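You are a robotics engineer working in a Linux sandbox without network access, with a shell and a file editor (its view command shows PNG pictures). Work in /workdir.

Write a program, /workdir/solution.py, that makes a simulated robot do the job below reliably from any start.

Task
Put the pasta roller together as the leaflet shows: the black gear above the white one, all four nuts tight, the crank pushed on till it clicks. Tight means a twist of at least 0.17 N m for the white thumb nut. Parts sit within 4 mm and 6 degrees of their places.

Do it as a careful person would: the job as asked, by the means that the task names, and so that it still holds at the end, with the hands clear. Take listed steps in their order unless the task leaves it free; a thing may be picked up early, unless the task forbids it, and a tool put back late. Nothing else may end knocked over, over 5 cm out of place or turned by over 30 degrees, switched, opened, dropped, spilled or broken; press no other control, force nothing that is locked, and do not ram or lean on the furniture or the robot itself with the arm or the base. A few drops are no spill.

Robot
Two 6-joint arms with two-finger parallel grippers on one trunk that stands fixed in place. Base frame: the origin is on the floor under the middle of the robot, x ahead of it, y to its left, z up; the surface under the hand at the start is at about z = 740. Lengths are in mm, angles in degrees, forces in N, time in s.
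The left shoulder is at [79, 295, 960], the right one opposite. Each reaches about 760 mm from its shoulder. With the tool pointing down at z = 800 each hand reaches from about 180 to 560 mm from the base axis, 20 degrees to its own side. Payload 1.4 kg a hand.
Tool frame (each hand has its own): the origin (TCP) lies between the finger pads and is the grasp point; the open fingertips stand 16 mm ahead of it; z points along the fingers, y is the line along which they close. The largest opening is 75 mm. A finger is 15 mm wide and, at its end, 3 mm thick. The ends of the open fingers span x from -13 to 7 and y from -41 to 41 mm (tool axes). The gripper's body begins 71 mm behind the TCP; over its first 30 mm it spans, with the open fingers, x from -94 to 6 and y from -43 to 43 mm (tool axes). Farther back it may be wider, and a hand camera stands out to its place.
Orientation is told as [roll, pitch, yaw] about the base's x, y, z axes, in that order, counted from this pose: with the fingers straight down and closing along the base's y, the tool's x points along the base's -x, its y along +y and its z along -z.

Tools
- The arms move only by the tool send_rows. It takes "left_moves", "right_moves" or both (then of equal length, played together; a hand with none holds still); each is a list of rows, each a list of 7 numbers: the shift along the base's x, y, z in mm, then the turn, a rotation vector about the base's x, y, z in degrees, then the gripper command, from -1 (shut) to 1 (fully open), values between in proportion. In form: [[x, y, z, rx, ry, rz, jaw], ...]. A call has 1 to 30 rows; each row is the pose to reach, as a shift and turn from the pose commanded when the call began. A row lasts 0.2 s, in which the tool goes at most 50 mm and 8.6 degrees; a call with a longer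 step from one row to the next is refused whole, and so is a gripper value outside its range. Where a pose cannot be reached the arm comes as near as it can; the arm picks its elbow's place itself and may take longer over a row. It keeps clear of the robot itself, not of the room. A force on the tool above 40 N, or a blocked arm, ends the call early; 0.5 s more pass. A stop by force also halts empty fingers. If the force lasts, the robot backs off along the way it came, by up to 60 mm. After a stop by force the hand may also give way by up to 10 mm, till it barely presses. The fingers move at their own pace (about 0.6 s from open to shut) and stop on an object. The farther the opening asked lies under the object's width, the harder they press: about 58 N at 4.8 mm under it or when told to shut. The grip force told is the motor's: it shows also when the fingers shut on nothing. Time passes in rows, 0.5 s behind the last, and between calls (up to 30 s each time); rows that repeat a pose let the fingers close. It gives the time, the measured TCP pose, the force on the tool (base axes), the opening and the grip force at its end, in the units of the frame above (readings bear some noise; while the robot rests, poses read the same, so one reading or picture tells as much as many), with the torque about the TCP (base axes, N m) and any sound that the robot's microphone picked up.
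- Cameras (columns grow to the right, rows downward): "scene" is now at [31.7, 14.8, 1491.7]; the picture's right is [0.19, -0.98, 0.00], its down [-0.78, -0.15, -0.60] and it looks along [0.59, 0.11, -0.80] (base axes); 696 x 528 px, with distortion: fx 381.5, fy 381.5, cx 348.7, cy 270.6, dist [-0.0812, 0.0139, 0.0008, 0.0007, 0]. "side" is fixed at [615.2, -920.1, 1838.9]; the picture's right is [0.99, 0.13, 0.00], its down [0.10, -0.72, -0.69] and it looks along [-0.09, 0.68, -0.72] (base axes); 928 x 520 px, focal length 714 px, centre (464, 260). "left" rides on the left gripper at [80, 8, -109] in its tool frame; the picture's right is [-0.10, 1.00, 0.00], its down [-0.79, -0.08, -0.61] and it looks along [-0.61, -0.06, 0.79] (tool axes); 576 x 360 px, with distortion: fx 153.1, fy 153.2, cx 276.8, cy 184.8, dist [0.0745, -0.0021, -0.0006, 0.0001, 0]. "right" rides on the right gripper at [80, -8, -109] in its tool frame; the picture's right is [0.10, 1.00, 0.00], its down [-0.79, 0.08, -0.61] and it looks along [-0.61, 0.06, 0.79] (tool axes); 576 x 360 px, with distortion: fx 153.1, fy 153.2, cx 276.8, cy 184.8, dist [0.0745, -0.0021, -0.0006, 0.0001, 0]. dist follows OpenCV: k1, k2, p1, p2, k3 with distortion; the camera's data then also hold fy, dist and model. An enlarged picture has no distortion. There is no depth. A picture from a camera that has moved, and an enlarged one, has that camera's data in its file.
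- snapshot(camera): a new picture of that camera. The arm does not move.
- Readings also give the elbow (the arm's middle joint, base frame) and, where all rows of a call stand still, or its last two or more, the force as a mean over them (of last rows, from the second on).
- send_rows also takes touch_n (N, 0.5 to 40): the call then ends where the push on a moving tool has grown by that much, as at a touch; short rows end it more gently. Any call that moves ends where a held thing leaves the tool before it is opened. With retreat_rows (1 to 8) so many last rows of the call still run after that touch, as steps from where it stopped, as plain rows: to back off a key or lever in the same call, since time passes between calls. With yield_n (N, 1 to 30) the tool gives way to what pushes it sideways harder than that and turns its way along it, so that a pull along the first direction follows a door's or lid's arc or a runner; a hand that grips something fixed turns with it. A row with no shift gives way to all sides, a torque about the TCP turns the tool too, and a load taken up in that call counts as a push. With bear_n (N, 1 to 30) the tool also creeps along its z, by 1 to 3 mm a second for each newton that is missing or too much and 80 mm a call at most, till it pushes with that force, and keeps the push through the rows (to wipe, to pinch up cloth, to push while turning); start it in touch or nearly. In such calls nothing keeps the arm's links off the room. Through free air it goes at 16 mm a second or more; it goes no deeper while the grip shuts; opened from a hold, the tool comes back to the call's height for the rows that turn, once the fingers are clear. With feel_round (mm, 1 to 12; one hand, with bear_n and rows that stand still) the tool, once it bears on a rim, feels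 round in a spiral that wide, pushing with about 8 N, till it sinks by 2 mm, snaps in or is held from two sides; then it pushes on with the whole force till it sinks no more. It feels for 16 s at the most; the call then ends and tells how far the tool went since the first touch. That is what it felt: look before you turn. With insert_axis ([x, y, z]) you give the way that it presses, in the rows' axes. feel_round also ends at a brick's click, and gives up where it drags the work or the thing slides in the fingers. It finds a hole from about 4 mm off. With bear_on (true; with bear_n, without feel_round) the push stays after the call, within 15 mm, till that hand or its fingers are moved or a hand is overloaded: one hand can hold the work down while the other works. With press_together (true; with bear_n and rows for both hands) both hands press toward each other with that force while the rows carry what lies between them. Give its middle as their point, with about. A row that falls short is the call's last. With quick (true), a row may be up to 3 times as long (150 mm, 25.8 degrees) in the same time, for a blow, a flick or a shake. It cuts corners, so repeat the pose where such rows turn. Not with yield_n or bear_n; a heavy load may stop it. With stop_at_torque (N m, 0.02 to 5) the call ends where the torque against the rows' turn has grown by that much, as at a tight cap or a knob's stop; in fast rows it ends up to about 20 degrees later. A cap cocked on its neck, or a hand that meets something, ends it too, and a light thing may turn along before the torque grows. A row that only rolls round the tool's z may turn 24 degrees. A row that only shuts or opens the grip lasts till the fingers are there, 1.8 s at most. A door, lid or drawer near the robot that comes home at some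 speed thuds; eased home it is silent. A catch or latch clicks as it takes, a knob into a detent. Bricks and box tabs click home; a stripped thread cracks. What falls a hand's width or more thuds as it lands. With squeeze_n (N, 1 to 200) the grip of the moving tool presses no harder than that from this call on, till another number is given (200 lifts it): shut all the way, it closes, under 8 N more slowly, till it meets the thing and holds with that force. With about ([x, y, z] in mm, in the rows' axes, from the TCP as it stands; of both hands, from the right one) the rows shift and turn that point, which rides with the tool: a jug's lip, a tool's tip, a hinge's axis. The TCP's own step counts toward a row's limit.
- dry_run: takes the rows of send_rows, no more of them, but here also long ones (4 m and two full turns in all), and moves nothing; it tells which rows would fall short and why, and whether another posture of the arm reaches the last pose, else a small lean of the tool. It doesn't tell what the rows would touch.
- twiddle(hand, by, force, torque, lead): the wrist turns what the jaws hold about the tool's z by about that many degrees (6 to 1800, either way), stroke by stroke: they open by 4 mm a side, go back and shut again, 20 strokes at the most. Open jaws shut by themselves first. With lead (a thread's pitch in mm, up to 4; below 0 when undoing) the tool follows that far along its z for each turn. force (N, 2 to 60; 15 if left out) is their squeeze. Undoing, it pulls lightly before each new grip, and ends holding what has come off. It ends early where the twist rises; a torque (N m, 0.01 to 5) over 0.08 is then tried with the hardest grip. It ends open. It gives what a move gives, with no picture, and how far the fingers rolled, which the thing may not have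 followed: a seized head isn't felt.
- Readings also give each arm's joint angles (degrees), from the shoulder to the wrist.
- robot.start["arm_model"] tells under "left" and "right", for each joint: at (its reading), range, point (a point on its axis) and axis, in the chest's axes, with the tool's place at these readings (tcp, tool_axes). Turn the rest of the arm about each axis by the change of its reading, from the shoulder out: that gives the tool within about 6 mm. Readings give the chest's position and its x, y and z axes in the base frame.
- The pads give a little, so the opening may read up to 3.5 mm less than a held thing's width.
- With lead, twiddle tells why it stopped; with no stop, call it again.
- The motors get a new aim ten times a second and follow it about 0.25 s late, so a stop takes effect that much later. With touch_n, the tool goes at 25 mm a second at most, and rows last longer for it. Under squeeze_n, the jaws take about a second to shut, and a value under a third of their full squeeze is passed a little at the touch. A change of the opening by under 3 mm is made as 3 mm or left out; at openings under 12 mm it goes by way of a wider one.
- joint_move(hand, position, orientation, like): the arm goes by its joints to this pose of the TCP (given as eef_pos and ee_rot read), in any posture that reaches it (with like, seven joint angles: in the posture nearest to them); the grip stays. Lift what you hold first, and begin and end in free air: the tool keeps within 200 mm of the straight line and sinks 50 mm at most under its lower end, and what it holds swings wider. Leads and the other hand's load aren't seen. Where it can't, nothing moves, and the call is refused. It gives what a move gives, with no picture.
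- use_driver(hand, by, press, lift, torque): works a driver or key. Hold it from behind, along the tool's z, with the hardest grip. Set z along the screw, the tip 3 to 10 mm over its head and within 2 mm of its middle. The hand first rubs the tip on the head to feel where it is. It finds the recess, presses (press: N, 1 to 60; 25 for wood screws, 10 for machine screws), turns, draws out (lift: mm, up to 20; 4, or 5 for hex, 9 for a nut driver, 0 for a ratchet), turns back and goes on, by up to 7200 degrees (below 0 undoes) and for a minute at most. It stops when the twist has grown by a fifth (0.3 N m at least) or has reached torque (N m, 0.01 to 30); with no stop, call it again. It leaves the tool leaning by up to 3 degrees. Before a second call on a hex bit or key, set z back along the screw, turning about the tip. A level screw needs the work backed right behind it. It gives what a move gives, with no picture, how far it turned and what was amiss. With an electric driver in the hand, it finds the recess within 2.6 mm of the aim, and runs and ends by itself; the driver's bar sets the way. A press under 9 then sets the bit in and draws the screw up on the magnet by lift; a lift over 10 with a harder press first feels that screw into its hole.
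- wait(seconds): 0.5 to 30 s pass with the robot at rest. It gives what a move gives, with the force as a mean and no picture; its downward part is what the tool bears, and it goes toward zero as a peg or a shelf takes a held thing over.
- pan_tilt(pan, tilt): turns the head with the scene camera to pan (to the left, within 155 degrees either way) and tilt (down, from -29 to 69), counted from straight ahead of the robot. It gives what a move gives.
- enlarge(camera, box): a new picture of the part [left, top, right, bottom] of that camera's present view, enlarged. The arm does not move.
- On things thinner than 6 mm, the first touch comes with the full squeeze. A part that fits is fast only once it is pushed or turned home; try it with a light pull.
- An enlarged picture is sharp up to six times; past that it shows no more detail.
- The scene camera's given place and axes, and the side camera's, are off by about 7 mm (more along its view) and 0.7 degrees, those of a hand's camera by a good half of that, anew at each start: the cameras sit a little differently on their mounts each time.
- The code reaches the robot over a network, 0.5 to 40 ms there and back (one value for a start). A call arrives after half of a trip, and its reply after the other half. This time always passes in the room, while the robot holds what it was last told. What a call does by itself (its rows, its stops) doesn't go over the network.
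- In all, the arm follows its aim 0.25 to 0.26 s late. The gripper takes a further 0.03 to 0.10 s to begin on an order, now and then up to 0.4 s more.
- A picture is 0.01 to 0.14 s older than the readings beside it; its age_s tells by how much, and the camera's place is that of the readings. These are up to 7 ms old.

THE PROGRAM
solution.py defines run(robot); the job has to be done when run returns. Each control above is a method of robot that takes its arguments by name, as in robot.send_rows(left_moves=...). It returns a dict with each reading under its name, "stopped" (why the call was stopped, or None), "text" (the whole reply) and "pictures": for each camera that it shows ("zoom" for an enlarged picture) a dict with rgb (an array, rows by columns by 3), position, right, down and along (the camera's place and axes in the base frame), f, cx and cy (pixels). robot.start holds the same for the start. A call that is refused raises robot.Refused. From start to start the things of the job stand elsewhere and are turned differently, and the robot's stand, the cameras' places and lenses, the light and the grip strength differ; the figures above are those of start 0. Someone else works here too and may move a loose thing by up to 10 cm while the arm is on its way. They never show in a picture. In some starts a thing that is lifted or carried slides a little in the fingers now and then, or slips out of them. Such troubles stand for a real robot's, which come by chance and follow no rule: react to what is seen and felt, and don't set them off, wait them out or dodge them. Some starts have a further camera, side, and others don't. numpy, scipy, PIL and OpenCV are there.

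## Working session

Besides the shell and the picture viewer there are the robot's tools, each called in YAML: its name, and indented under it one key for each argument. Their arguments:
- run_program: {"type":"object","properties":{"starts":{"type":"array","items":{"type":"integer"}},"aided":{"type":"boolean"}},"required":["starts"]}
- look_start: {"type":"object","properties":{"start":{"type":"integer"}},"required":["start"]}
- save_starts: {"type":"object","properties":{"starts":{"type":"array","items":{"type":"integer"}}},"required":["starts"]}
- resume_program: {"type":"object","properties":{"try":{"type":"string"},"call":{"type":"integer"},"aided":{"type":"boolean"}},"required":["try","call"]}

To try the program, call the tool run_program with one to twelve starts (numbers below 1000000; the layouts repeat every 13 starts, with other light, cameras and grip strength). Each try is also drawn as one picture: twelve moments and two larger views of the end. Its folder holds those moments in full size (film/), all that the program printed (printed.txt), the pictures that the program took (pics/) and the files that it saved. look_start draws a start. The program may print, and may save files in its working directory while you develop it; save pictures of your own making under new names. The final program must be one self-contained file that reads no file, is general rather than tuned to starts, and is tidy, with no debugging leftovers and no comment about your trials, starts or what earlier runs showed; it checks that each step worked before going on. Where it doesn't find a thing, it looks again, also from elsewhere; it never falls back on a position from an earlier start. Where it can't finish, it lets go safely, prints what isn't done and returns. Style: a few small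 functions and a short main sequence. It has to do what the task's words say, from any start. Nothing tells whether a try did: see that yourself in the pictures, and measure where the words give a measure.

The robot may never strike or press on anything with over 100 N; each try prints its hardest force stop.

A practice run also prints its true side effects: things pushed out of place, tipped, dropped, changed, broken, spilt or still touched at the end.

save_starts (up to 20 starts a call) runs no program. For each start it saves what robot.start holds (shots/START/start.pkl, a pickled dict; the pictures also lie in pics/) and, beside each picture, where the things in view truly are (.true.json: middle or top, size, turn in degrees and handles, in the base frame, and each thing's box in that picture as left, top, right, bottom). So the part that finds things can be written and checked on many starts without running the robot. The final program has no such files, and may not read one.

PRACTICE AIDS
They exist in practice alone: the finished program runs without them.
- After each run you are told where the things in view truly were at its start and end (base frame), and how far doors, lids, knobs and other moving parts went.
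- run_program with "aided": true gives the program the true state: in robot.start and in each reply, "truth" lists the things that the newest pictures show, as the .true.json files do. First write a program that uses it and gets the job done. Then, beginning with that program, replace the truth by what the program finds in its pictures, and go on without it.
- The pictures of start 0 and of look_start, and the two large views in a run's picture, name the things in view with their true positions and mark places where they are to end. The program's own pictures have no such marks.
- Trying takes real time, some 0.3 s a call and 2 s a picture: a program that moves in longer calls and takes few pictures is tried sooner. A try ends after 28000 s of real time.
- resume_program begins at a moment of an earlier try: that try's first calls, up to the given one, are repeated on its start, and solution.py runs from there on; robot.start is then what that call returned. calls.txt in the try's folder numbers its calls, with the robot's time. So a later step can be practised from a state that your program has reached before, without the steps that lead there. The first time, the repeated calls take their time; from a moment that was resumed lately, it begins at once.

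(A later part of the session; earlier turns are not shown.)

```bash
cd /workdir && cat src/a_kin.py src/b_shape.py src/c_parts.py
```

```text
"""Puts the pasta roller together, in the order of the leaflet.

The head's camera finds the parts by their edges. The hands' cameras measure where each hand truly is and how
a part sits in it. Lengths are in mm and angles in degrees; a pose is a 4 x 4 matrix.
"""
from collections import namedtuple
from functools import lru_cache, partial
from itertools import combinations, product

import cv2
import numpy as np
from scipy.linalg import block_diag
from scipy.ndimage import maximum_filter
from scipy.spatial import ConvexHull
from scipy.spatial.transform import Rotation

X, Y, Z = np.eye(3)
SIGNS = (-1, 1)
TABLE_Z = 740


class Setback(Exception):
    """A step did not work, and may be tried again."""


# ---------------------------------------------------------------- poses

def turn(vector):
    return cv2.Rodrigues(np.radians(np.asarray(vector, float)))[0]


def turn_of(matrix):
    return Rotation.from_matrix(matrix[:3, :3]).as_rotvec(degrees=True)


def pose(place=(0, 0, 0), axes=np.eye(3)):
    result = np.eye(4)
    result[:3, :3], result[:3, 3] = axes, place
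    return result


def turned(vector):
    return pose(axes=turn(vector))


def inverse(a):
    return pose(-a[:3, :3].T @ a[:3, 3], a[:3, :3].T)


def apply(a, points):
    return np.asarray(points, float) @ a[:3, :3].T + a[:3, 3]


def difference(a, b):
    """Shift and turn that lead from pose a to pose b, in the axes of a."""
    step = inverse(a) @ b
    return np.r_[step[:3, 3], turn_of(step)]


def nudged(a, step):
    return a @ pose(step[:3], turn(step[3:]))


def length(v):
    return np.linalg.norm(v, axis=-1)


def unit(v):
    return v / np.maximum(length(v), 1e-9)[..., None]


def stride(a, b):
    """How far two poses are apart, where a degree counts as 5.8 mm."""
    step = difference(a, b)
    return max(length(step[:3]), 5.8 * length(step[3:]))


def between(a, b, step):
    """Poses on the straight way from a to b, without a."""
    count = int(stride(a, b) / step) + 1
    return [nudged(a, difference(a, b) * k / count) for k in range(1, count + 1)]


# ---------------------------------------------------------------- an arm's kinematics, from its shoulder

DOWN = np.diag([-1.0, 1.0, -1.0])
UPPER_ARM, FOREARM, WRIST, HAND = 264.0, np.array([245.0, 0, 60]), 74.0, np.array([44.0, 0, 166.3])
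JOINT_RANGE = np.array([[-100, -60, 25.3, -88, -88, -118], [100, 118, 175, 88, 88, 118]])


def joints_for(tools):
    """Joint angles that give these tool poses, or come as near as the arm is long."""
    axes = tools[..., :3, :3] @ DOWN
    x, y, z = np.moveaxis(tools[..., :3, 3] - tools[..., :3, :3] @ HAND, -1, 0)
    swing = np.arctan2(y, x)
    cos, sin = np.cos(swing)[..., None], np.sin(swing)[..., None]
    outward, sideways = cos * axes[..., 0, :] + sin * axes[..., 1, :], cos * axes[..., 1, :] - sin * axes[..., 0, :]
    pitch = np.arctan2(outward[..., 2], axes[..., 2, 2])
    out, up, fore = np.hypot(x, y) - 20 + WRIST * np.sin(pitch), z + WRIST * np.cos(pitch), length(FOREARM)
    cosine = np.clip((out ** 2 + up ** 2 - UPPER_ARM ** 2 - fore ** 2) / (2 * UPPER_ARM * fore), -1, 0.98)
    bend = np.arccos(cosine)
    shoulder = np.arctan2(out, up) - np.arctan2(fore * np.sin(bend), UPPER_ARM + fore * cosine)
    elbow = bend + np.arctan2(FOREARM[2], FOREARM[0])
    lean, roll = -np.arcsin(np.clip(sideways[..., 2], -1, 1)), np.arctan2(sideways[..., 0], sideways[..., 1])
    return np.degrees(np.stack([swing, shoulder, elbow, pitch - shoulder - elbow + np.pi, lean, roll], -1))


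def chain(q):
    """The tool's pose, and a point and the direction of each joint's axis."""
    links = [(0 * Z, Z, q[0]), (20 * X, Y, q[1]), (UPPER_ARM * Z, Y, q[2] - 90),
             (FOREARM, Y, q[3] - 90), (-WRIST * Z, X, q[4]), (0 * Z, Z, q[5])]
    at, points, axes = np.eye(4), [], []
    for offset, axis, angle in links:
        at = at @ pose(offset, turn(axis * angle))
        points.append(at[:3, 3])
        axes.append(at[:3, :3] @ axis)
    return at @ pose(DOWN @ HAND, DOWN), np.array(points), np.array(axes)


def raised(q, rise):
    """Joint angles with the hand so much higher, drawn in and tilted as far as the arm needs that."""
    tool, outward = chain(q)[0], turn(q[0] * Z) @ X
    tries = joints_for(np.array([pose(max(rise, 0) * Z - back * outward) @ tool for back in range(0, 150, 3)]))
    return np.clip(tries[(tries[:, 2] > min(q[2], 40) - 0.1).argmax()], *JOINT_RANGE)


# ---------------------------------------------------------------- shapes and bodies

def spokes(axis, count):
    angles = np.linspace(0, 2 * np.pi, count, endpoint=False)[:, None]
    return np.cos(angles) * np.roll(axis, 1) + np.sin(angles) * np.roll(axis, 2)


class Shape:
    """A union of convex solids, with points sampled along its edges."""

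    def __init__(self, step):
        self.step, self.solids, self.corners = step, [], []
        self.samples = []  # rows: point, direction, radius (on the axis of something round), 1 on a hole's rim

    def line(self, a, b, radius=0.0):
        a, b = np.asarray(a, float), np.asarray(b, float)
        count = int(length(b - a) / self.step + 0.44)
        for share in (np.arange(count) + 0.5) / max(count, 1):
            for way in SIGNS if radius else (1,):
                self.samples.append([*(a + share * (b - a)), *(way * unit(b - a)), radius, 0])

    def ring(self, centre, axis, radius, hole=False):
        for spoke in spokes(axis, max(12, int(6.3 * radius / self.step))):
            self.samples.append([*(centre + radius * spoke), *np.cross(axis, spoke), 0, hole])

    def hull(self, points):
        self.corners.append(np.asarray(points, float))
        self.solids.append(np.unique(ConvexHull(points).equations.round(5), axis=0))

    def loft(self, near, far, rims=(0, 1)):
        """The solid between two outlines."""
        outlines = np.array([near, far], float)
        self.hull(np.vstack(outlines))
        for k in range(len(near)):
            self.line(*outlines[:, k])
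            for rim in rims:
                self.line(outlines[rim, k - 1], outlines[rim, k])

    def box(self, xs, ys, zs):
        self.loft(*[[(xs[i], ys[j], z) for i, j in ((0, 0), (0, 1), (1, 1), (1, 0))] for z in zs])
        return self

    def soft_box(self, xs, ys, zs, radius):
        """A box with rounded edges."""
        core = np.array(list(product(*[(min(span) + radius, max(span) - radius) for span in (xs, ys, zs)])))
        bulges = unit(np.array([v for v in product((-1.0, 0, 1), repeat=3) if 0 < np.abs(v).sum() < 3]))
        self.hull((core[:, None] + radius * bulges).reshape(-1, 3))
        for a, b in combinations(core, 2):
            if np.count_nonzero(a - b) == 1:
                self.line(a, b, radius)
        return self

    def rod(self, centre, axis, ends, radius, outlined=True):
        a, b = (np.asarray(centre, float) + end * axis for end in ends)
        rim = radius * spokes(axis, 20 if radius > 6.3 else 12)
        self.hull(np.r_[a + rim, b + rim])
        if outlined:
            self.line(a, b, radius)
            self.ring(a, axis, radius)
            self.ring(b, axis, radius)
        return self

    def finish(self):
        self.planes, self.vertices = np.vstack(self.solids), np.vstack(self.corners)
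        self.firsts = np.cumsum([0] + [len(solid) for solid in self.solids[:-1]])
        self.samples = np.array(self.samples).reshape(-1, 8)
        self.half = np.ptp(self.vertices, axis=0) / 2
        self.middle = self.vertices.min(0) + self.half
        skin = np.vstack([self.vertices] + [self.edges(np.array(eye))[0] for eye in product((-1e6, 1e3, 1e6), repeat=3)])
        self.skin = skin[np.unique(skin // 3, axis=0, return_index=True)[1]]
        return self

    def edges(self, eye):
        """Edge points and their directions, as seen from this eye."""
        points, directions, radii = self.samples[:, :3], self.samples[:, 3:6], self.samples[:, 6:7]
        across = eye - points
        across -= directions * (across * directions).sum(1, keepdims=True)
        sine = np.clip(radii / np.maximum(length(across), 1e-6)[:, None], 0, 1)
        across = unit(across)
        return points + radii * (sine * across + np.sqrt(1 - sine ** 2) * np.cross(directions, across)), directions

    def distance(self, points):
        """At least how far points lie outside the shape; below 0 inside."""
        result = (np.abs(points - self.middle) - self.half).max(1)
        near = result < 60
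        heights = points[near] @ self.planes[:, :3].T + self.planes[:, 3]
        result[near] = np.maximum.reduceat(heights, self.firsts, axis=1).min(1)
        return result

    def cast(self, eye, rays, margin=0.0):
        """How far each ray goes till it meets the shape (grown by the margin), and the normal there."""
        reach, normals = np.full(len(rays), np.inf), np.zeros((len(rays), 3))
        for solid in self.solids:
            slope = solid[:, :3] @ rays.T
            slope[np.abs(slope) < 1e-9] = 1e-9
            crossing = (margin - solid[:, :3] @ eye - solid[:, 3])[:, None] / slope
            entering = np.where(slope < 0, crossing, 0)
            enter = entering.max(0)
            hit = np.flatnonzero((enter < np.where(slope > 0, crossing, np.inf).min(0)) & (enter < reach))
            reach[hit], normals[hit] = enter[hit], solid[entering[:, hit].argmax(0), :3]
        return reach, normals


class Body:
    """A shape at a pose, which is counted from its carrier if it has one."""

    def __init__(self, shape, at, carrier=None, name=""):
        self.shape, self.local, self.carrier, self.name = shape, at, carrier, name

    @property
    def pose(self):
        return self.local if self.carrier is None else self.carrier.pose @ self.local

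    @property
    def middle(self):
        return apply(self.pose, self.shape.middle)

    @property
    def vertices(self):
        return apply(self.pose, self.shape.vertices)

    def put_on(self, carrier):
        at = self.pose
        self.carrier, self.local = carrier, at if carrier is None else inverse(carrier.pose) @ at

    def rides_on(self, other):
        return self is other or (self.carrier is not None and self.carrier.rides_on(other))


def clearance(bodies, others):
    """About how near the bodies come to the others, up to 20 mm; below 0 where they overlap."""
    least = 20
    for pair in product(bodies, others):
        for a, b in (pair, pair[::-1]):
            to_a = inverse(a.pose) @ b.pose
            if (np.abs(apply(to_a, b.shape.middle) - a.shape.middle)
                    - a.shape.half - np.abs(to_a[:3, :3]) @ b.shape.half).max() > least:
                break
            least = min(least, a.shape.distance(apply(to_a, b.shape.skin)).min())
    return least


# ---------------------------------------------------------------- the parts and the hand
# Each part has x along the rollers, toward the crank, and z up, as it sits in the finished machine.

def frame_shape():
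    s = Shape(3).soft_box((-99.6, 99.6), (-92.7, 92.7), (4.2, 13.6), 2.8)
    s.hull(list(product((-80, 80), (-75, 75), (0, 5))))
    for a in SIGNS:
        s.box((a * 72.05, a * 87.9), (-10.6, 10.6), (13.6, 46.1))
        s.box((a * 55.8, a * 58.6), (-26.7, 26.7), (13.6, 17.9))
        s.box((-55.8, 55.8), (a * 23.9, a * 26.7), (13.6, 17.9))
    for a, b in product(SIGNS, SIGNS):
        post = ((10.6, 13.6), (45.8, 13.6), (35.9, 115), (12.2, 115), (10.6, 111.2))
        s.loft(*[[(a * x, b * y, z) for y, z in post] for x in (72.05, 87.9)])
        s.rod((a * 80, b * 25, 0), Z, (115, 137), 2.85)
        for xs in ((54.2, 57.1), (61.8, 64.7)):
            s.box(a * np.array(xs), (b * 31.3, b * 88.7), (13.6, 22.1))
        for ys in ((31.3, 34.2), (85.8, 88.7)):
            s.box((a * 57.1, a * 61.8), b * np.array(ys), (13.6, 22.1))
    return s.finish()


def tray_shape():
    s = Shape(2.5)
    for a in SIGNS:
        s.box((a * 52.9, a * 55), (-19, 19), (0.4, 20)).box((-51, 51), (a * 20.9, a * 23), (0.4, 20))
    s.samples = [sample for sample in s.samples if abs(sample[5]) < 0.5]
    for a, b in product(SIGNS, SIGNS):
        corner = ((55, 19), (52.9, 19), (51, 20.9), (51, 23), (54, 22))
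        s.hull([(a * x, b * y, z) for x, y in corner for z in (0.4, 20)])
    s.hull(list(product((-52, 52), (-20, 20), (0, 3))))
    return s.finish()


def table_shape():
    s = Shape(2.5).box((-61, 61), (-25, 25), (56.2, 74))
    for a in SIGNS:
        s.box((a * 58.1, a * 61), (-25, 25), (0, 56.2))
    return s.finish()


def block_shape():
    s = Shape(1.5).box((-11.6, 11.6), (-6.3, 6.3), (0, 21))
    for b in SIGNS:
        s.box((-8.6, 8.6), (b * 6.3, b * 10.05), (0, 34))
        for a in SIGNS:
            s.box((a * 8.6, a * 11.6), (b * 6.3, b * 14), (0, 34))
    return s.finish()


def roller_shape(shaft_end):
    s = Shape(2).rod(0 * X, X, (-66.9, 66.9), 16).rod(0 * X, X, (-95.3, shaft_end), 6)
    return s.rod(0 * X, X, (-104, -95.3), 17.5, outlined=False).finish()


def bridge_shape():
    s = Shape(1.5).box((-9, 9), (-37, 37), (0.2, 10))
    for b in SIGNS:
        s.ring(np.array([0, b * 25, 10]), Z, 3.45, hole=True)
    return s.finish()


def nut_shape():
    s = Shape(0.8).rod(0 * Z, Z, (5.3, 16), 11.5).rod(0 * Z, Z, (0, 5.3), 7, outlined=False)
    for z in (0, 16):
        s.ring(z * Z, Z, 3.1, hole=True)
    return s.finish()


def crank_shape():
    """The bore opens at the origin, and the arm points along y."""
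    s = Shape(1.5).rod(0 * X, X, (0, 24.7), 10.95).box((17.1, 23.9), (0, 66.6), (-5.6, 5.6))
    s.ring(0 * X, X, 6.2, hole=True)
    s.rod(60.7 * Y, X, (26, 72), 11, outlined=False)
    s.line((32, 60.7, 0), (68, 60.7, 0), 11)
    s.ring(np.array([72, 60.7, 0]), X, 9.5)
    return s.finish()


def finger_shape(side):
    """In the tool's axes, with the pad at y = 0. A cut gives z, the two edges' x and the two faces' y."""
    cuts = [(16, 7, -3, 0, 2.9), (13.5, 7, -6, -0.2, 3.5), (-11.3, 7.4, -28, 0.8, 7.8), (-48, 7.6, -61.4, 3.1, 23),
            (-52, 7.6, -94, 3.3, 24), (-68, 7.6, -94, 3.3, 24)]
    cuts = [[(x, side * y, z) for x, y in ((a, inner), (a, outer), (b, outer), (b, inner))]
            for z, a, b, inner, outer in cuts]
    s = Shape(2)
    for k in range(3):
        s.loft(cuts[k], cuts[k + 1], rims=() if k else (0,))
    s.hull(np.vstack(cuts[3:]))
    return s.finish()


FINGERS = [finger_shape(side) for side in SIGNS]
PALM = Shape(6).box((-94, 7), (-45, 45), (-92, -66)).finish()
MOTOR = Shape(12).rod(-44 * X, Z, (-260, -92), 42).finish()
CAMERA_MOUNT = Shape(6).box((-15, 85), (-14, 14), (-140, -118)).box((72, 114), (-24, 24), (-148, -104)).finish()
FURNITURE = [Body(Shape(400).box((150, 950), (-550, 750), (-300, 0)).finish(), pose(TABLE_Z * Z)),
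             Body(Shape(20).box((-100, 195), (-450, 450), (0, 160)).finish(), pose(TABLE_Z * Z))]


def hand_bodies(tool, opening):
    """Fingers, palm, wrist and camera mount, riding on the tool."""
    fingers = [Body(shape, pose(side * opening / 2 * Y), tool) for shape, side in zip(FINGERS, SIGNS)]
    return fingers + [Body(shape, pose(), tool) for shape in (PALM, MOTOR, CAMERA_MOUNT)]


# rests: the ways it can lie (a turn from upright), each with the turn about the vertical after which it looks the same
# twins: the turns that leave it as good as before
# pinches: where it can be held (middle, closing axis, width), the first ones being those to fit it by
Kind = namedtuple("Kind", "shape count rests twins pinches", defaults=((), ()))
UPRIGHT, HALF_TURNS = (0, 0, 0), [0 * Z, 180 * Z]
ROLLS = [angle * X for angle in range(-60, 61, 20)]
KINDS = {
    "frame": Kind(frame_shape(), 1, {UPRIGHT: 180}, [0 * Z], [((a * 80, -27, 66), X, 16) for a in SIGNS]),
    "mat": Kind(Shape(5).soft_box((-150, 150), (-135, 135), (0, 8), 3.8).finish(), 2, {UPRIGHT: 180}),
    "feed table": Kind(table_shape(), 2, {UPRIGHT: 180, (90, 0, 0): 360}, HALF_TURNS,
                       [((x, 0, 66), Y, 50) for x in (0, -25, 25)]),
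    "black roller": Kind(roller_shape(112), 1, {UPRIGHT: 360}, ROLLS, [((x, 0, 0), Y, 32) for x in (0, -15, 15)]),
    "white roller": Kind(roller_shape(93.8), 1, {UPRIGHT: 360}, ROLLS, [((x, 0, 0), Y, 32) for x in (0, -15, 15)]),
    "tray": Kind(tray_shape(), 1, {UPRIGHT: 180}, HALF_TURNS,
                 [((x, 0, 15), Y, 46) for x in (0, -20, 20, -35, 35)] + [((a * 54, 0, 15), X, 2) for a in SIGNS]),
    "crank": Kind(crank_shape(), 1, {UPRIGHT: 360, (180, 0, 0): 360}, [angle * X for angle in range(0, 360, 30)],
                  [((20.5, y, 0), X, 7) for y in (24, 32)]),
    "bridge": Kind(bridge_shape(), 2, {UPRIGHT: 180, (0, 90, 0): 180}, HALF_TURNS,
                   [((0, y, 6), X, 18) for y in (0, -13, 13, -18, 18)] + [((0, 0, 5), Z, 10)]),
    "block": Kind(block_shape(), 4, {UPRIGHT: 180, (90, 0, 0): 360, (0, 90, 0): 360, (180, 0, 0): 180}, HALF_TURNS,
                  [((0, 0, 22), X, 23), ((0, 0, 22), Y, 28)]),
    "nut": Kind(nut_shape(), 4, {UPRIGHT: 1, (180, 0, 0): 1, (90, 0, 0): 360}, [a * Z for a in range(0, 360, 30)],
                [((0, 0, 11), spoke, 23.5) for spoke in spokes(Z, 12)[:6]]),
}
```

```bash
cd /workdir && cat src/d_vision.py src/e_bench.py
```

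```text
# ---------------------------------------------------------------- fitting shapes to pictures

def camera_pose(picture):
    u, _, v = np.linalg.svd(np.c_[picture["right"], picture["down"], picture["along"]])
    return pose(picture["position"], u @ v)


class View:
    """A picture, and the body that is its camera."""

    def __init__(self, picture, camera):
        self.camera, self.f, self.centre = camera, picture["f"], np.array([picture["cx"], picture["cy"]])
        self.image = cv2.GaussianBlur(np.asarray(picture["rgb"], np.float32), (0, 0), 0.8)
        self.size, self.told = np.array(self.image.shape[1::-1]), camera_pose(picture)

    def project(self, points):
        local = apply(inverse(self.camera.pose), points)
        return local[..., :2] / np.maximum(local[..., 2:], 1) * self.f + self.centre

    def enlarged(self, robot, points, border):
        """A new, enlarged view of these points."""
        pixels = np.clip(self.project(points), self.centre - 0.9 * self.f, self.centre + 0.9 * self.f)
        middle, half = (pixels.min(0) + pixels.max(0)) / 2, ((np.ptp(pixels, axis=0) / 2 + border) / self.size).max() * self.size
        box = np.clip([middle - half, middle + half], 0, self.size)
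        reply = robot.enlarge(camera=self.camera.name, box=box.astype(int).ravel().tolist())
        return View(reply["pictures"]["zoom"], self.camera)

    def scale(self, point):
        """Pixels to a mm."""
        return self.f / length(point - self.camera.pose[:3, 3])

    def shows(self, points):
        pixels = self.project(points)
        return ((pixels > 4) & (pixels < self.size - 5)).all(-1)

    def hidden(self, points, body, margin):
        """Which of the points this body hides."""
        box, pixels = self.project(body.vertices), self.project(points)
        near = np.flatnonzero(((pixels > box.min(0) - 10) & (pixels < box.max(0) + 10)).all(1))
        result = np.zeros(len(points), bool)
        if len(near):
            eye = apply(inverse(body.pose), self.camera.pose[:3, 3])
            sight = apply(inverse(body.pose), points[near]) - eye
            result[near] = body.shape.cast(eye, unit(sight), margin)[0] < length(sight) - 3 * max(margin, 0)
        return result

    def sample(self, pixels):
        flat = pixels.reshape(len(pixels), -1, 2).astype(np.float32)
        values = cv2.remap(self.image, flat, None, cv2.INTER_LINEAR, borderMode=cv2.BORDER_REPLICATE)
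        return values.reshape(*pixels.shape[:-1], 3)

    @lru_cache(maxsize=6)
    def edge_maps(self, slack):
        """For eight directions, how surely an edge across that direction lies within so many pixels."""
        image = cv2.GaussianBlur(self.image, (0, 0), 0.9)
        gx, gy = cv2.Sobel(image, -1, 1, 0, scale=0.125), cv2.Sobel(image, -1, 0, 1, scale=0.125)
        xx, xy, yy = (gx * gx).sum(2), (gx * gy).sum(2), (gy * gy).sum(2)
        disc = cv2.getStructuringElement(cv2.MORPH_ELLIPSE, (2 * int(0.6 * slack) + 1,) * 2)
        maps = [np.maximum((xx - yy) * cos + 2 * xy * sin, 0) / (xx + yy + 16)
                for cos, sin, _ in spokes(Z, 8).astype(np.float32)]
        return np.array([cv2.GaussianBlur(cv2.dilate(m ** 2, disc), (0, 0), max(1.2, 0.6 * slack)) for m in maps])


class Outline:
    """The edges of one body that show in one view, and the edges found near them in the picture."""

    def __init__(self, view, body, others=()):
        self.view, self.body = view, body
        eye = apply(inverse(body.pose), view.camera.pose[:3, 3])
        points, directions = body.shape.edges(eye)
        world = apply(body.pose, points)
        sideways = np.cross(unit(points - eye), directions)
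        index = np.flatnonzero(view.shows(world) & (length(sideways) > 0.25))
        for other in dict.fromkeys([body, *others]):
            index = index[~view.hidden(world[index], other, 0.5 if other.shape in FINGERS and other != body else -0.1)]
        sight = points[index] - eye
        beside = unit(sideways[index]) * np.maximum(0.3, 1.2 * length(sight) / view.f)[:, None]
        (near, face), (far, other_face) = (body.shape.cast(eye, unit(sight + way * beside)) for way in SIGNS)
        hole = body.shape.samples[index, 7] > 0
        crease = hole | (((face * other_face).sum(1) < 0.75) & (np.minimum(near, far) < np.inf))
        self.outer = (np.isinf(near + far) | hole)[crease]
        self.index = index[crease]
        self.points, self.directions = points[self.index], directions[self.index]

    def pixels(self, ahead=0.0):
        return self.view.project(apply(self.body.pose, self.points + ahead * self.directions))

    def aim(self):
        """Notes where each sample lies in the picture, and which way its edge runs."""
        self.origins = self.pixels()
        self.tangents = unit(self.pixels(0.1) - self.origins)
        self.normals = self.tangents[:, ::-1] * [1, -1]
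        self.bins = np.round(np.arctan2(self.normals[:, 1], self.normals[:, 0]) / np.pi * 8).astype(int) % 8
        return self

    def search(self, reach):
        """Lists the picture's edges across each sample, up to reach pixels away."""
        self.aim()
        steps = np.arange(-int(reach) - 2, int(reach) + 3)
        grid = (self.origins[:, None, None] + steps[:, None, None] * self.normals[:, None, None]
                + np.array([-3, -1.5, 0, 1.5, 3])[:, None] * self.tangents[:, None, None])
        profile = self.view.sample(grid).mean(2)
        slope = length(profile[:, 2:] - profile[:, :-2]) / 2
        before, here, after = slope[:, :-2], slope[:, 1:-1], slope[:, 2:]
        peak = (here > before) & (here >= after) & (here > 2.0)
        self.offsets = steps[2:-2] + peak * 0.5 * (before - after) / np.minimum(before + after - 2 * here, -1e-6)
        self.strengths = peak * here

    def travel(self):
        """How far each sample has moved across its edge since it was noted."""
        return ((self.pixels() - self.origins) * self.normals).sum(1)

    def match(self, spread):
        """Distance of each sample from its likeliest edge, and the weight of that match."""
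        gaps = self.travel()[:, None] - self.offsets
        best = np.arange(len(gaps)), (self.strengths * np.exp(-0.5 * (gaps / max(spread, 1.5)) ** 2)).argmax(1)
        trust = np.where(self.outer | (spread < 2), 1, 0.15) * np.exp(-0.5 * (gaps[best] / spread) ** 2)
        return gaps[best], trust * self.strengths[best] ** 2 / (self.strengths[best] ** 2 + 16)

    def gradients(self):
        """The samples in the room, and the change of each gap as its sample moves."""
        world, camera = apply(self.body.pose, self.points), self.view.camera.pose
        local = apply(inverse(camera), world)
        inward = -(self.normals * local[:, :2]).sum(1) / local[:, 2]
        return world, np.c_[self.normals, inward] * (self.view.f / local[:, 2:]) @ camera[:3, :3].T

    def jacobian(self, bodies):
        """The change of each gap as each of these bodies is nudged."""
        world, gradient = self.gradients()
        blocks = []
        for body in bodies:
            axes = (self.body.rides_on(body) - self.view.camera.rides_on(body)) * body.pose[:3, :3]
            blocks += [gradient @ axes, np.radians(np.cross(world - body.pose[:3, 3], gradient)) @ axes]
        return np.hstack(blocks)


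def leeway(spreads, body=None, pivot=None):
    """The covariance of a body's pose that may shift and turn so much: by its own axes, or by those of a pivot."""
    to_body = pose() if body is None else inverse(body.pose) @ pivot
    carry = block_diag(to_body[:3, :3], to_body[:3, :3])
    carry[:3, 3:] = np.radians(np.cross(to_body[:3, 3], to_body[:3, :3], axis=0))
    return carry @ np.diag(np.square(spreads)) @ carry.T


def lying(body, shift, spin, rise=0.05):
    """The leeway of a body that lies on something level."""
    return leeway([shift, shift, rise, 0.02, 0.02, spin], body, pose(body.middle))


class Fit:
    """Moves the loose bodies, each within its leeway, till the seen bodies match the views."""

    def __init__(self, views, seen, loose, others=()):
        self.views, self.seen, self.others = views, seen, [*seen, *others]
        self.loose, self.priors = list(loose), [body.local for body in loose]
        self.stiffness = block_diag(*[np.linalg.inv(spread) for spread in loose.values()])
        self.trace()

    def trace(self):
        outlines = [Outline(view, body, self.others) for view in self.views for body in self.seen
                    if view.shows(apply(body.pose, body.shape.skin)).any()]
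        self.outlines = [outline for outline in outlines if len(outline.points) > 3]

    def step(self, matches, noise):
        drift = np.concatenate([difference(prior, body.local) for prior, body in zip(self.priors, self.loose)])
        self.hessian, slope = self.stiffness, self.stiffness @ drift
        for outline, gaps, weights in matches:
            jacobian = outline.jacobian(self.loose)
            weighted = jacobian.T * weights / noise ** 2
            self.hessian, slope = self.hessian + weighted @ jacobian, slope + weighted @ gaps
        for body, change in zip(self.loose, np.linalg.solve(self.hessian, -slope).reshape(-1, 6)):
            body.local = nudged(body.local, change)

    def refine(self, spreads=(5, 3, 1.8, 1.0)):
        for spread in spreads:
            for outline in self.outlines:
                outline.search(2.5 * spread + 2)
            for _ in range(3):
                self.step([(o, *o.match(spread)) for o in self.outlines], 1.5 * spread)
        return self

    def score(self, body=None):
        """The share of the edge samples that lie on an edge of the picture."""
        weights = np.concatenate([np.zeros(5)] + [o.match(1.0)[1] for o in self.outlines if body in (None, o.body)])
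        return weights.mean()

    def likely_moves(self, count):
        """Shifts and turns in the picture that lay the outlines on its edges, told as each sample's travel."""
        origins, normals, bins = (np.concatenate([getattr(o.aim(), name) for o in self.outlines])
                                  for name in ("origins", "normals", "bins"))
        view, swirl = self.views[0], (origins - origins.mean(0))[:, ::-1] * [1, -1]
        swirl /= length(swirl).mean()
        moves = np.c_[(swirl * normals).sum(1), normals[:, ::-1]]
        gains = np.linalg.pinv(moves) @ np.vstack([outline.jacobian(self.loose) for outline in self.outlines])
        twist, *shifts = 2.5 * np.sqrt(np.diag(gains @ np.linalg.inv(self.stiffness) @ gains.T))
        reach = int(np.clip(max(shifts), 8, 110))
        slack = max(2, reach // 25)
        maps = np.pad(view.edge_maps(slack), ((0, 0), (reach, reach), (reach, reach)), constant_values=0.1)
        twists = np.linspace(-twist, twist, 2 * int(min(twist / slack / 1.5, 4)) + 3)
        votes, some = np.zeros((len(twists), 2 * reach + 1, 2 * reach + 1), np.float32), slice(0, None, len(bins) // 300 + 1)
        for twist, tally in zip(twists, votes):
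            for (u, v), k in zip(np.clip(origins + twist * swirl, 0, view.size - 1)[some].round().astype(int), bins[some]):
                tally += maps[k, v:v + 2 * reach + 1, u:u + 2 * reach + 1]
        return [moves @ [twists[k], v - reach, u - reach] for k, v, u in peaks(votes, (3, 7, 7), count)]

    def seek(self, tries=3):
        """Tries the likeliest moves, and keeps the one that ends best."""
        begin, results = [body.local for body in self.loose], []
        for travel in self.likely_moves(tries) if self.outlines else ():
            self.restore(begin)
            wanted = np.split(travel, np.cumsum([len(outline.aim().points) for outline in self.outlines]))
            for _ in range(2):
                self.step([(o, o.travel() - way, np.ones(len(way))) for o, way in zip(self.outlines, wanted)], 30)
            results.append((self.refine((3.5, 2, 1.2)).score(), [body.local for body in self.loose]))
        self.restore(max(results, key=lambda result: result[0], default=(0, begin))[1])
        self.trace()
        return self.refine((2, 1))

    def restore(self, poses):
        for body, at in zip(self.loose, poses):
            body.local = at


def peaks(votes, apart, count):
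    """Where the votes are highest, best first."""
    places = np.argwhere((votes >= maximum_filter(votes, apart)) & (votes > 0.75 * votes.max()))
    return places[np.argsort(-votes[tuple(places.T)])[:count]]


def guesses(view, shape, stances, centre, reach, count):
    """The poses, each a stance moved to within reach of the centre, at which a shape best meets the view's edges."""
    step = max(1.2, length(shape.half) / 16)
    size, corner = int(2 * reach / step), centre - reach * (X + Y)
    maps = view.edge_maps(step * view.scale(centre))
    lens = np.c_[view.f * X, view.f * Y, [*view.centre, 1]] @ inverse(view.camera.pose)[:3]
    votes = np.zeros((len(stances), size, size), np.float32)
    for stance, tally in zip(stances, votes):
        outline = Outline(view, Body(shape, pose(centre) @ stance)).aim()
        weights = np.cumsum(1 + 2.0 * outline.outer)
        for k in np.searchsorted(weights, np.linspace(0, weights[-1], 60)) if len(weights) else ():
            grid_to_picture = lens @ np.c_[[step, 0, 0, 0], [0, step, 0, 0], [*corner + apply(stance, outline.points[k]), 1]]
            tally += cv2.warpPerspective(maps[outline.bins[k]], grid_to_picture, (size, size),
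                                         flags=cv2.INTER_NEAREST | cv2.WARP_INVERSE_MAP)
    return [pose(corner + step * (i * X + j * Y)) @ stances[k] for k, j, i in peaks(votes, (3, 9, 9), count)]


# ---------------------------------------------------------------- the bench, as the head's camera sees it

CRADLE = 4.5  # by how much their cradle raises the rollers
AREAS = [(x, y) for x in (560, 340) for y in (400, 130, -140, -340, 600)]


def stance(shape, rest, spin):
    """The pose of a shape that lies in this way with its middle over the origin."""
    at = turned(spin * Z) @ turned(rest) @ pose(-shape.middle)
    return pose(-apply(at, shape.vertices)[:, 2].min() * Z) @ at


def lain(body, floor):
    """The pose of a body once it has come to lie flat on the floor."""
    up = max([*body.pose[:3, :3].T, *-body.pose[:3, :3].T], key=lambda axis: axis[2])
    at = pose(body.middle) @ turned(np.degrees(np.cross(up, Z))) @ pose(-body.middle) @ body.pose
    return pose((floor - apply(at, body.shape.vertices)[:, 2].min()) * Z) @ at


def gear_matches(view, body):
    """Whether a roller shows teeth of its colour at the right end."""
    if "roller" not in body.name:
        return True
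    rings = [apply(body.pose, x * X + 17 * spokes(X, 80)) for x in (-100, 0, 100)]
    gear, drum, bare = (np.log(view.sample(view.project(ring)).sum(1) + 30) for ring in rings)
    toothed = np.percentile(np.abs(np.diff(gear)), 65) > 1.3 * np.percentile(np.abs(np.diff(bare)), 65)
    return toothed and (np.median(gear) < np.median(drum) - 0.5) == ("black" in body.name)


class Bench:
    """The things on the table."""

    def __init__(self, robot):
        robot.pan_tilt(pan=10, tilt=55)
        picture = robot.snapshot(camera="scene")["pictures"]["scene"]
        self.robot, self.things = robot, []
        self.whole = View(picture, Body(None, camera_pose(picture), name="scene"))

    def all(self, name):
        return [thing for thing in self.things if thing.name == name]

    def floor(self, place):
        """The point of the table, or of a mat, under this place."""
        point = np.array([*place[:2], TABLE_Z + 4.0])
        return point + (4 if any(mat.shape.distance(apply(inverse(mat.pose), [point])) < 0
                                 for mat in self.all("mat")) else -4) * Z

    def view(self, place, reach):
        corners = self.floor(place) + list(product((-reach, reach), (-reach, reach), (0, 70)))
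        return self.whole.enlarged(self.robot, corners, 0)

    def candidate(self, view, name, at):
        """A thing of this kind fitted to the view near this pose, and how well it shows there."""
        body = Body(KINDS[name].shape, at, name=name)
        if name != "mat":
            sight = body.middle - view.camera.pose[:3, 3]
            rise = (self.floor(body.middle) - body.vertices.min(0))[2] + CRADLE * ("roller" in name)
            body.local = pose(sight / sight[2] * rise) @ at
        fit = Fit([view], [body], {body: lying(body, 4, 2.5)}, self.things).seek(1)
        shown = sum(len(o.points) for o in fit.outlines) / max(len(Outline(view, body).points), 1)
        return fit.score() * min(1, shown / 0.7) * gear_matches(view, body) * view.shows(body.vertices).mean(), body

    def find(self, name, count, areas, reach, rests=(UPRIGHT,)):
        """Adds up to so many things of a kind, each within reach of a place that one of the views shows."""
        kind, candidates, found = KINDS[name], [], []
        stances = [stance(kind.shape, rest, spin) for rest in rests for spin in range(0, kind.rests[rest], 6)]
        for view, place in areas:
            poses = guesses(view, kind.shape, stances, self.floor(place), reach, 2 * kind.count + 2 * len(rests))
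            candidates += [self.candidate(view, name, at) for at in poses]
        for score, body in sorted(candidates, key=lambda candidate: -candidate[0]):
            rivals = [thing for thing in self.things if (thing.name == "mat") == (name == "mat")]
            apart = all(length(body.middle - rival.middle) > 1.5 * body.shape.half[:2].min() for rival in rivals)
            if len(found) < count and score > 0.45 and apart and clearance([body], rivals) > -2:
                found.append(body)
                self.things.append(body)
        return found

    def survey(self):
        """Finds the frame and the mats, sets the camera right by them, and then finds the parts."""
        overview, areas = self.whole.enlarged(self.robot, list(product((250, 750), (-400, 650), [TABLE_Z])), 0), []
        for name in ("frame", "mat"):
            found = self.find(name, KINDS[name].count, [(overview, (500, y)) for y in (-170, 130, 430)], 200)
            areas += [(self.view(thing.middle, 160), thing.middle) for thing in found]
            loose = {self.whole.camera: leeway([5, 5, 10, 0.7, 0.7, 0.7]), **{t: lying(t, 30, 5) for t in self.things}}
            Fit([view for view, _ in areas], self.things, loose).refine((8, 5, 3, 1.8, 1.0))
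        self.complete(areas[1:])
        if self.missing():
            self.complete([(self.view(place, 190), place) for place in AREAS])

    def missing(self):
        return {name: kind.count - len(self.all(name)) for name, kind in KINDS.items() if len(self.all(name)) < kind.count}

    def complete(self, areas):
        for name, count in self.missing().items():
            self.find(name, count, areas, 150)

    def find_again(self, thing):
        """Looks for a thing around the place where it was last."""
        self.things.remove(thing)
        found = self.find(thing.name, 1, [(self.view(thing.middle, 160), thing.middle)], 130)
        for body in found:
            twins = [body.pose @ turned(spin * Z) for spin in range(0, 360, KINDS[thing.name].rests[UPRIGHT])]
            thing.carrier, thing.local = None, min(twins, key=lambda twin: stride(twin, thing.pose))
            self.things.remove(body)
        self.things.append(thing)
        return bool(found)
```

```bash
cd /workdir && cat src/f_arm.py src/g_plan.py
```

```text
# ---------------------------------------------------------------- an arm

STIFFNESS = np.radians([80e3, 80e3, 80e3, 20e3, 10e3, 10e3])  # of the joints, in N mm for a degree
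TRAIL = np.array([0.22, 0.12, 0.15, 0.3, 0.35, 0.4])  # how far friction holds each joint back
LOADED = np.array([0, 2.5, 2.5, 0.6, 0.3, 0])  # and how much more under the arm's weight, as N at the tool
PLAY = np.array([0.13, 0.03, 0.03, 0, 0, 0])
# How far off the readings may be: at the joints, at the shoulder, at the tool, and at the tool in one posture alone
MISREADINGS = np.repeat([4, 15, 1.3, 3, 0.4, 1.2, 0.25], [6, 3, 3, 3, 3, 3, 3])


class Arm:
    """Keeps track of where a hand truly is, and takes it to true poses in spite of its soft joints."""

    def __init__(self, robot, name, side):
        self.robot, self.name, self.side, self.shoulder = robot, name, side, pose((60, 300 * side, 960))
        self.rest = np.array([45 * side, -2, 100, 82, 0, 0.0])
        self.errors, self.doubt = np.zeros(24), np.diag(MISREADINGS ** 2)
        self.friction, self.sides, self.jaw = np.ones(6), np.zeros(6), 75
        self.tool, self.held = Body(None, pose()), None
        self.aim = self.read = self.reading(robot.start)
        self.note(robot.start)
        picture = robot.start["pictures"][name]
        self.mount = inverse(self.shoulder @ chain(self.read)[0]) @ camera_pose(picture)
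        self.whole = View(picture, Body(None, self.mount, self.tool, name))

    def reading(self, reply):
        axes = Rotation.from_euler("xyz", reply[self.name + "_ee_rot"], degrees=True).as_matrix() @ DOWN
        return joints_for(inverse(self.shoulder) @ pose(reply[self.name + "_eef_pos"], axes))

    def note(self, reply):
        self.reply, self.width = reply, reply[self.name + "_grip_width"]
        self.note_joints(self.reading(reply))

    def note_joints(self, read):
        kept = np.repeat([1, np.exp(-np.abs(read - self.read).sum() / 100 - 0.005)], [18, 6])
        self.errors, self.doubt = self.errors * kept, self.doubt * np.outer(kept, kept) + np.diag(MISREADINGS ** 2 * (1 - kept ** 2))
        self.read, self.q = read, read - PLAY * self.sides
        self.tool.local = self.tool_at(self.q)

    def see(self, points):
        view = self.whole.enlarged(self.robot, points, 35)
        self.note_joints(joints_for(inverse(self.shoulder) @ view.told @ inverse(self.mount)))
        return view

    def tool_at(self, q, change=0):
        joints, shoulder, tool, here = (self.errors + change).reshape(4, 6)
        return nudged(nudged(nudged(self.shoulder, shoulder) @ chain(q + joints)[0], tool), here)

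    def joints_at(self, tools):
        joints, shoulder, tool, here = self.errors.reshape(4, 6)
        return joints_for(inverse(nudged(self.shoulder, shoulder)) @ tools @ inverse(nudged(nudged(pose(), tool), here))) - joints

    def locate(self, view, seen, loose):
        """Corrects the hand's pose by a view of things, if the first of them shows well."""
        expected = self.tool.pose
        slopes = np.array([difference(expected, self.tool_at(self.q, 0.1 * change)) / 0.1 for change in np.eye(24)]).T
        spread = slopes @ self.doubt @ slopes.T
        fit = Fit([view], seen, {self.tool: spread, **loose}, [b for b in self.bodies() if b.shape is not CAMERA_MOUNT]).seek()
        if fit.score(seen[0]) < 0.4:
            fit.restore(fit.priors)
            raise Setback(f"the {seen[0].name} does not show where it was")
        gain = self.doubt @ slopes.T @ np.linalg.inv(spread)
        self.errors = self.errors + gain @ difference(expected, self.tool.pose)
        self.doubt = self.doubt - gain @ (spread - np.linalg.inv(fit.hessian)[:6, :6]) @ gain.T
        self.errors[18:] += difference(self.tool_at(self.q), self.tool.pose)

    def bodies(self, tool=None):
        """The hand and what it holds, as they are or would be at this pose."""
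        carrier = self.tool if tool is None else Body(None, tool)
        return hand_bodies(carrier, self.width) + ([Body(self.held.shape, self.held.local, carrier)] if self.held else [])

    def send(self, aims, **options):
        """Commands these joint angles, one for a row."""
        for first in range(0, len(aims), 30):
            begin, *stops = [chain(aim)[0] for aim in [self.aim, *aims[first:first + 30]]]
            rows = [np.r_[at[:3, 3] - begin[:3, 3], turn_of(at @ inverse(begin)), self.jaw / 37.5 - 1].tolist() for at in stops]
            self.note(self.robot.send_rows(**{self.name + "_moves": rows}, **options))
            self.aim, stopped = aims[first + len(rows) - 1], self.reply["stopped"]
            if stopped:
                self.take_up()
                raise Setback(stopped)

    def take_up(self):
        """Makes the pose that is read the commanded one."""
        self.aim = self.read
        self.note(self.robot.joint_move(hand=self.name, position=self.reply[self.name + "_eef_pos"],
                                        orientation=self.reply[self.name + "_ee_rot"]))

    def strain(self, q, force):
        """By how much the joints give way under a force at the tool."""
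        tool, points, axes = chain(q + self.errors[:6])
        return np.cross(axes, tool[:3, 3] - points) @ force / STIFFNESS

    def play(self, stops, push=0 * Z, **options):
        """Goes through these joint angles, one for a row, and pushes on what it meets with this force."""
        aims, limit = [self.aim], 145 if options.get("quick") else 48
        for before, q in zip([self.q, *stops], stops):
            self.sides = np.clip(self.sides + (q - before) / 0.1, -1, 1)
            trail = self.friction * (TRAIL + LOADED * np.abs(self.strain(q, Z)))
            aim = q + (trail + PLAY) * self.sides + self.strain(q, push)
            aims += list(np.linspace(aims[-1], aim, int(stride(chain(aims[-1])[0], chain(aim)[0]) / limit) + 2)[1:])
        self.send(aims[1:], **options)
        if not (self.held or push.any() or options) and len(stops) > 3:
            steady = (stops[-1] - stops[-4]) * self.sides > 1
            self.friction = np.clip(self.friction + 0.25 * steady * np.clip((stops[-1] - self.q) * self.sides / trail, -0.6, 0.6), 0.5, 2)

    def follow(self, *legs, pace=42, **options):
        """Goes along lists of joint angles, easing in and out of each; the pace is in mm for a row."""
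        stops = [self.q]
        for leg in legs:
            way = np.clip([stops[-1], *leg], *JOINT_RANGE)
            tools = [chain(q)[0] for q in way]
            gone = np.cumsum([0] + [max(stride(a, b), 5 * swing, 1e-6) for a, b, swing in zip(tools, tools[1:], np.abs(np.diff(way, axis=0)).max(1))])
            count = int(gone[-1] / pace + min(2.5, gone[-1] / 2) + 1)
            speeds = np.minimum(np.minimum(np.arange(count) + 1, np.arange(count)[::-1] + 0.6), 2.5)
            stops += list(np.transpose([np.interp(np.cumsum(speeds) / speeds.sum() * gone[-1], gone, angles) for angles in way.T]))
        self.play(stops[1:], **options)

    def glide(self, *tools, **options):
        """Goes straight from pose to pose."""
        self.follow(*[self.joints_at(np.array(between(a, b, 10))) for a, b in zip([self.tool.pose, *tools], tools)], **options)

    def descend(self, over, tool):
        """Comes down on a pose, and again with a better aim if the hand stops beside it."""
        aim = tool
        for _ in range(3):
            self.glide(over, aim, pace=20)
            miss = (tool - self.tool.pose)[:3, 3]
            if length(miss @ tool[:3, :3] / [3, 3, 1.8]) < 1:
                return
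            aim = pose(0.8 * np.clip(miss, -4, 4)) @ aim
            over = pose(12 * unit((over - tool)[:3, 3])) @ aim

    def travel(self, goal, things):
        """Goes to these joint angles, over whatever is in the way."""
        obstacles = FURNITURE + [thing for thing in things if thing is not self.held]
        for level in range(TABLE_Z + 30, TABLE_Z + 300, 20):
            up, over = (raised(q, level - self.tool_at(q)[2, 3]) for q in (self.q, goal))
            way = np.linspace(up, over, int(np.abs(over - up).sum() / 6) + 2)
            if all(clearance(self.bodies(self.tool_at(q)), obstacles) > 14 for q in way):
                break
        self.follow(np.linspace(self.q, up, 4), way, np.linspace(over, goal, 4), pace=55 if self.held else 80, quick=True)

    def grip(self, width, **options):
        self.jaw = min(width, 75)
        self.send([self.aim], **options)

    def relax(self):
        """Stops pushing."""
        self.send(np.linspace(self.aim, self.read, int(stride(chain(self.aim)[0], chain(self.read)[0]) / 30) + 2)[1:])

    def prepare(self):
        """Goes out of the head's view, and learns from the fingers' outlines where the hand's camera sits."""
        self.take_up()
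        self.travel(self.rest, [])
        view = self.see(apply(self.tool.pose, [(-10, -55, -35), (-10, 55, -35), (0, 0, 10)]))
        Fit([view], self.bodies()[:2], {view.camera: leeway([3.5, 3.5, 4.5, 0.35, 0.35, 0.35])}).seek()


# ---------------------------------------------------------------- choosing how to take a part

TIP = 16  # how far the fingertips stand ahead of the grasp point
LEANS = range(-30, 31, 6)
SPOTS = [np.array([x, y, TABLE_Z]) for x, y in [(310, -320), (310, -210), (290, -100), (320, 300), (320, 400), (310, 500)]]
Grip = namedtuple("Grip", "tool width cost")  # with the tool's pose in the part's axes
Move = namedtuple("Move", "part arm grip goal")


def tilt_of(tools):
    return np.degrees(np.arccos(np.clip(-tools[..., 2, 2], -1, 1)))


def opening(width, taking):
    return min(width + (14 + 0.2 * width if taking else 6), 75)


def grips(part, pinches, leans=(0,), most_tilt=52):
    """The ways to take a part from above, with the fingertips clear of what it lies on."""
    floor, top, found = part.vertices[:, 2].min() + 1.5, part.vertices[:, 2].max() - 4, []
    for (rank, (middle, axis, width)), way, roll in product(enumerate(pinches), SIGNS, range(-174, 181, 6)):
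        ahead = turn(roll * axis) @ unit(np.cross(axis, np.cross(axis, Z + 1e-6 * X)))
        square = pose(middle, np.c_[np.cross(way * axis, ahead), way * axis, ahead])
        for lean in leans if tilt_of(part.pose @ square) < most_tilt else ():
            tool = square @ turned(lean * X)
            at = part.pose @ tool
            spread, shut = (apply(at, list(product((-3, 7), (-half, half), [TIP])))[:, 2] for half in (width / 2 + 8, width / 2))
            least, most = max((spread.min() - floor) / at[2, 2], 0), (shut.max() - top) / at[2, 2]
            found += [Grip(tool @ pose(-back * Z), width, 0.5 * tilt_of(at) + rank + 2 * abs(lean) + 0.4 * back)
                      for back in np.arange(least, min(max(least, 12) + 0.1, most), 4) if tilt_of(at) < most_tilt]
    return found


def reach_cost(arm, tools):
    """How awkward these poses are for an arm; infinite where it can't reach them."""
    q = arm.joints_at(tools)
    spare = np.minimum(q - JOINT_RANGE[0], JOINT_RANGE[1] - q) - [0, 0, 7, 1, 1, 2]
    cost = np.maximum(1 - spare / [10, 10, 25, 5, 10, 8], 0) @ [10, 10, 16, 8, 10, 8]
    return np.where(spare.min(-1) < 0, np.inf, cost)


def move_costs(arms, at, ways, goals, entry):
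    """For each arm, goal and grip, how awkward it is to bring a part from this pose down into the goal."""
    tools = np.array([grip.tool for grip in ways])
    takes, puts = at @ tools, np.array(goals)[:, None] @ tools
    plain = [grip.cost for grip in ways] + 0.7 * tilt_of(puts)
    ends = np.array([takes, takes @ pose(-30 * Z)]), np.array([puts, pose((entry + 15) * Z) @ puts])
    return np.array([plain + sum(reach_cost(arm, end).max(0) for end in ends) for arm in arms])


def best_move(arms, part, ways, goals, things, entry=0):
    """The least awkward way to bring a part to one of the goals, with room for the hand; None if there is none."""
    if not (ways and goals):
        return None
    costs, best, least = move_costs(arms, part.pose, ways, goals, entry), None, np.inf
    others = FURNITURE + [thing for thing in things if thing is not part]

    @lru_cache(None)
    def room(k, goal=None):
        at = part.pose if goal is None else goals[goal]
        hand = hand_bodies(Body(None, at @ ways[k].tool), opening(ways[k].width, goal is None))
        return min(clearance(hand, others), clearance(hand[2:], [Body(part.shape, at)]))

    for index in np.argsort(costs, axis=None)[:3000]:
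        arm, goal, k = np.unravel_index(index, costs.shape)
        if costs.flat[index] >= least:
            break
        if room(k) > 0.8 and room(k, goal) > 0.8:
            cost = costs.flat[index] + 1.5 * max(5 - room(k), 5 - room(k, goal), 0)
            if cost < least:
                best, least = Move(part, arms[arm], ways[k], goals[goal]), cost
    return best


def direct_move(arms, part, goals, things, entry):
    """The way to take a part straight to its place, if there is one."""
    ways = grips(part, KINDS[part.name].pinches, most_tilt=3 if part.name == "nut" else 52)
    return best_move(arms, part, ways, goals, things, entry)


def handier_move(arms, part, goals, things, entry):
    """The way to set a part down on a free spot from where it can be taken straight to its place."""
    kind, others = KINDS[part.name], [thing for thing in things if thing is not part]
    ways = grips(part, kind.pinches, LEANS)
    for spot in sorted(SPOTS, key=lambda spot: length(spot - part.middle)):
        stands = [Body(part.shape, pose(spot) @ stance(part.shape, UPRIGHT, spin), name=part.name) for spin in range(0, 360, 30)]
        stands = [stand for stand in stands if clearance([stand], others) > 15]
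        while move := best_move(arms, part, ways, [stand.pose for stand in stands], things):
            stand, = (stand for stand in stands if stand.pose is move.goal)
            if direct_move(arms, stand, goals, others, entry):
                return move
            stands.remove(stand)
    return None


def rake_pose(arm, part):
    """The tool's pose with the fingertips behind a part, and the direction in which they stand from it."""
    outward = max([*part.pose[:3, :3].T, *-part.pose[:3, :3].T], key=lambda axis: axis[:2] @ (part.middle - arm.shoulder[:3, 3])[:2])
    sideways, depth, height = np.cross(Z, outward), np.ptp(part.vertices @ outward), np.ptp(part.vertices[:, 2])
    for tilt in range(10, 51, 4):
        axes = turn(-tilt * sideways) @ np.c_[-outward, sideways, -Z]
        tips = part.middle + (depth / 2 + height * np.tan(np.radians(tilt)) + 5) * outward + (1.5 - height / 2) * Z
        tool = pose(tips, axes) @ pose((-7, 0, -TIP))
        if reach_cost(arm, tool) < 8:
            return tool, outward
    raise Setback(f"the {part.name} is out of reach")
```

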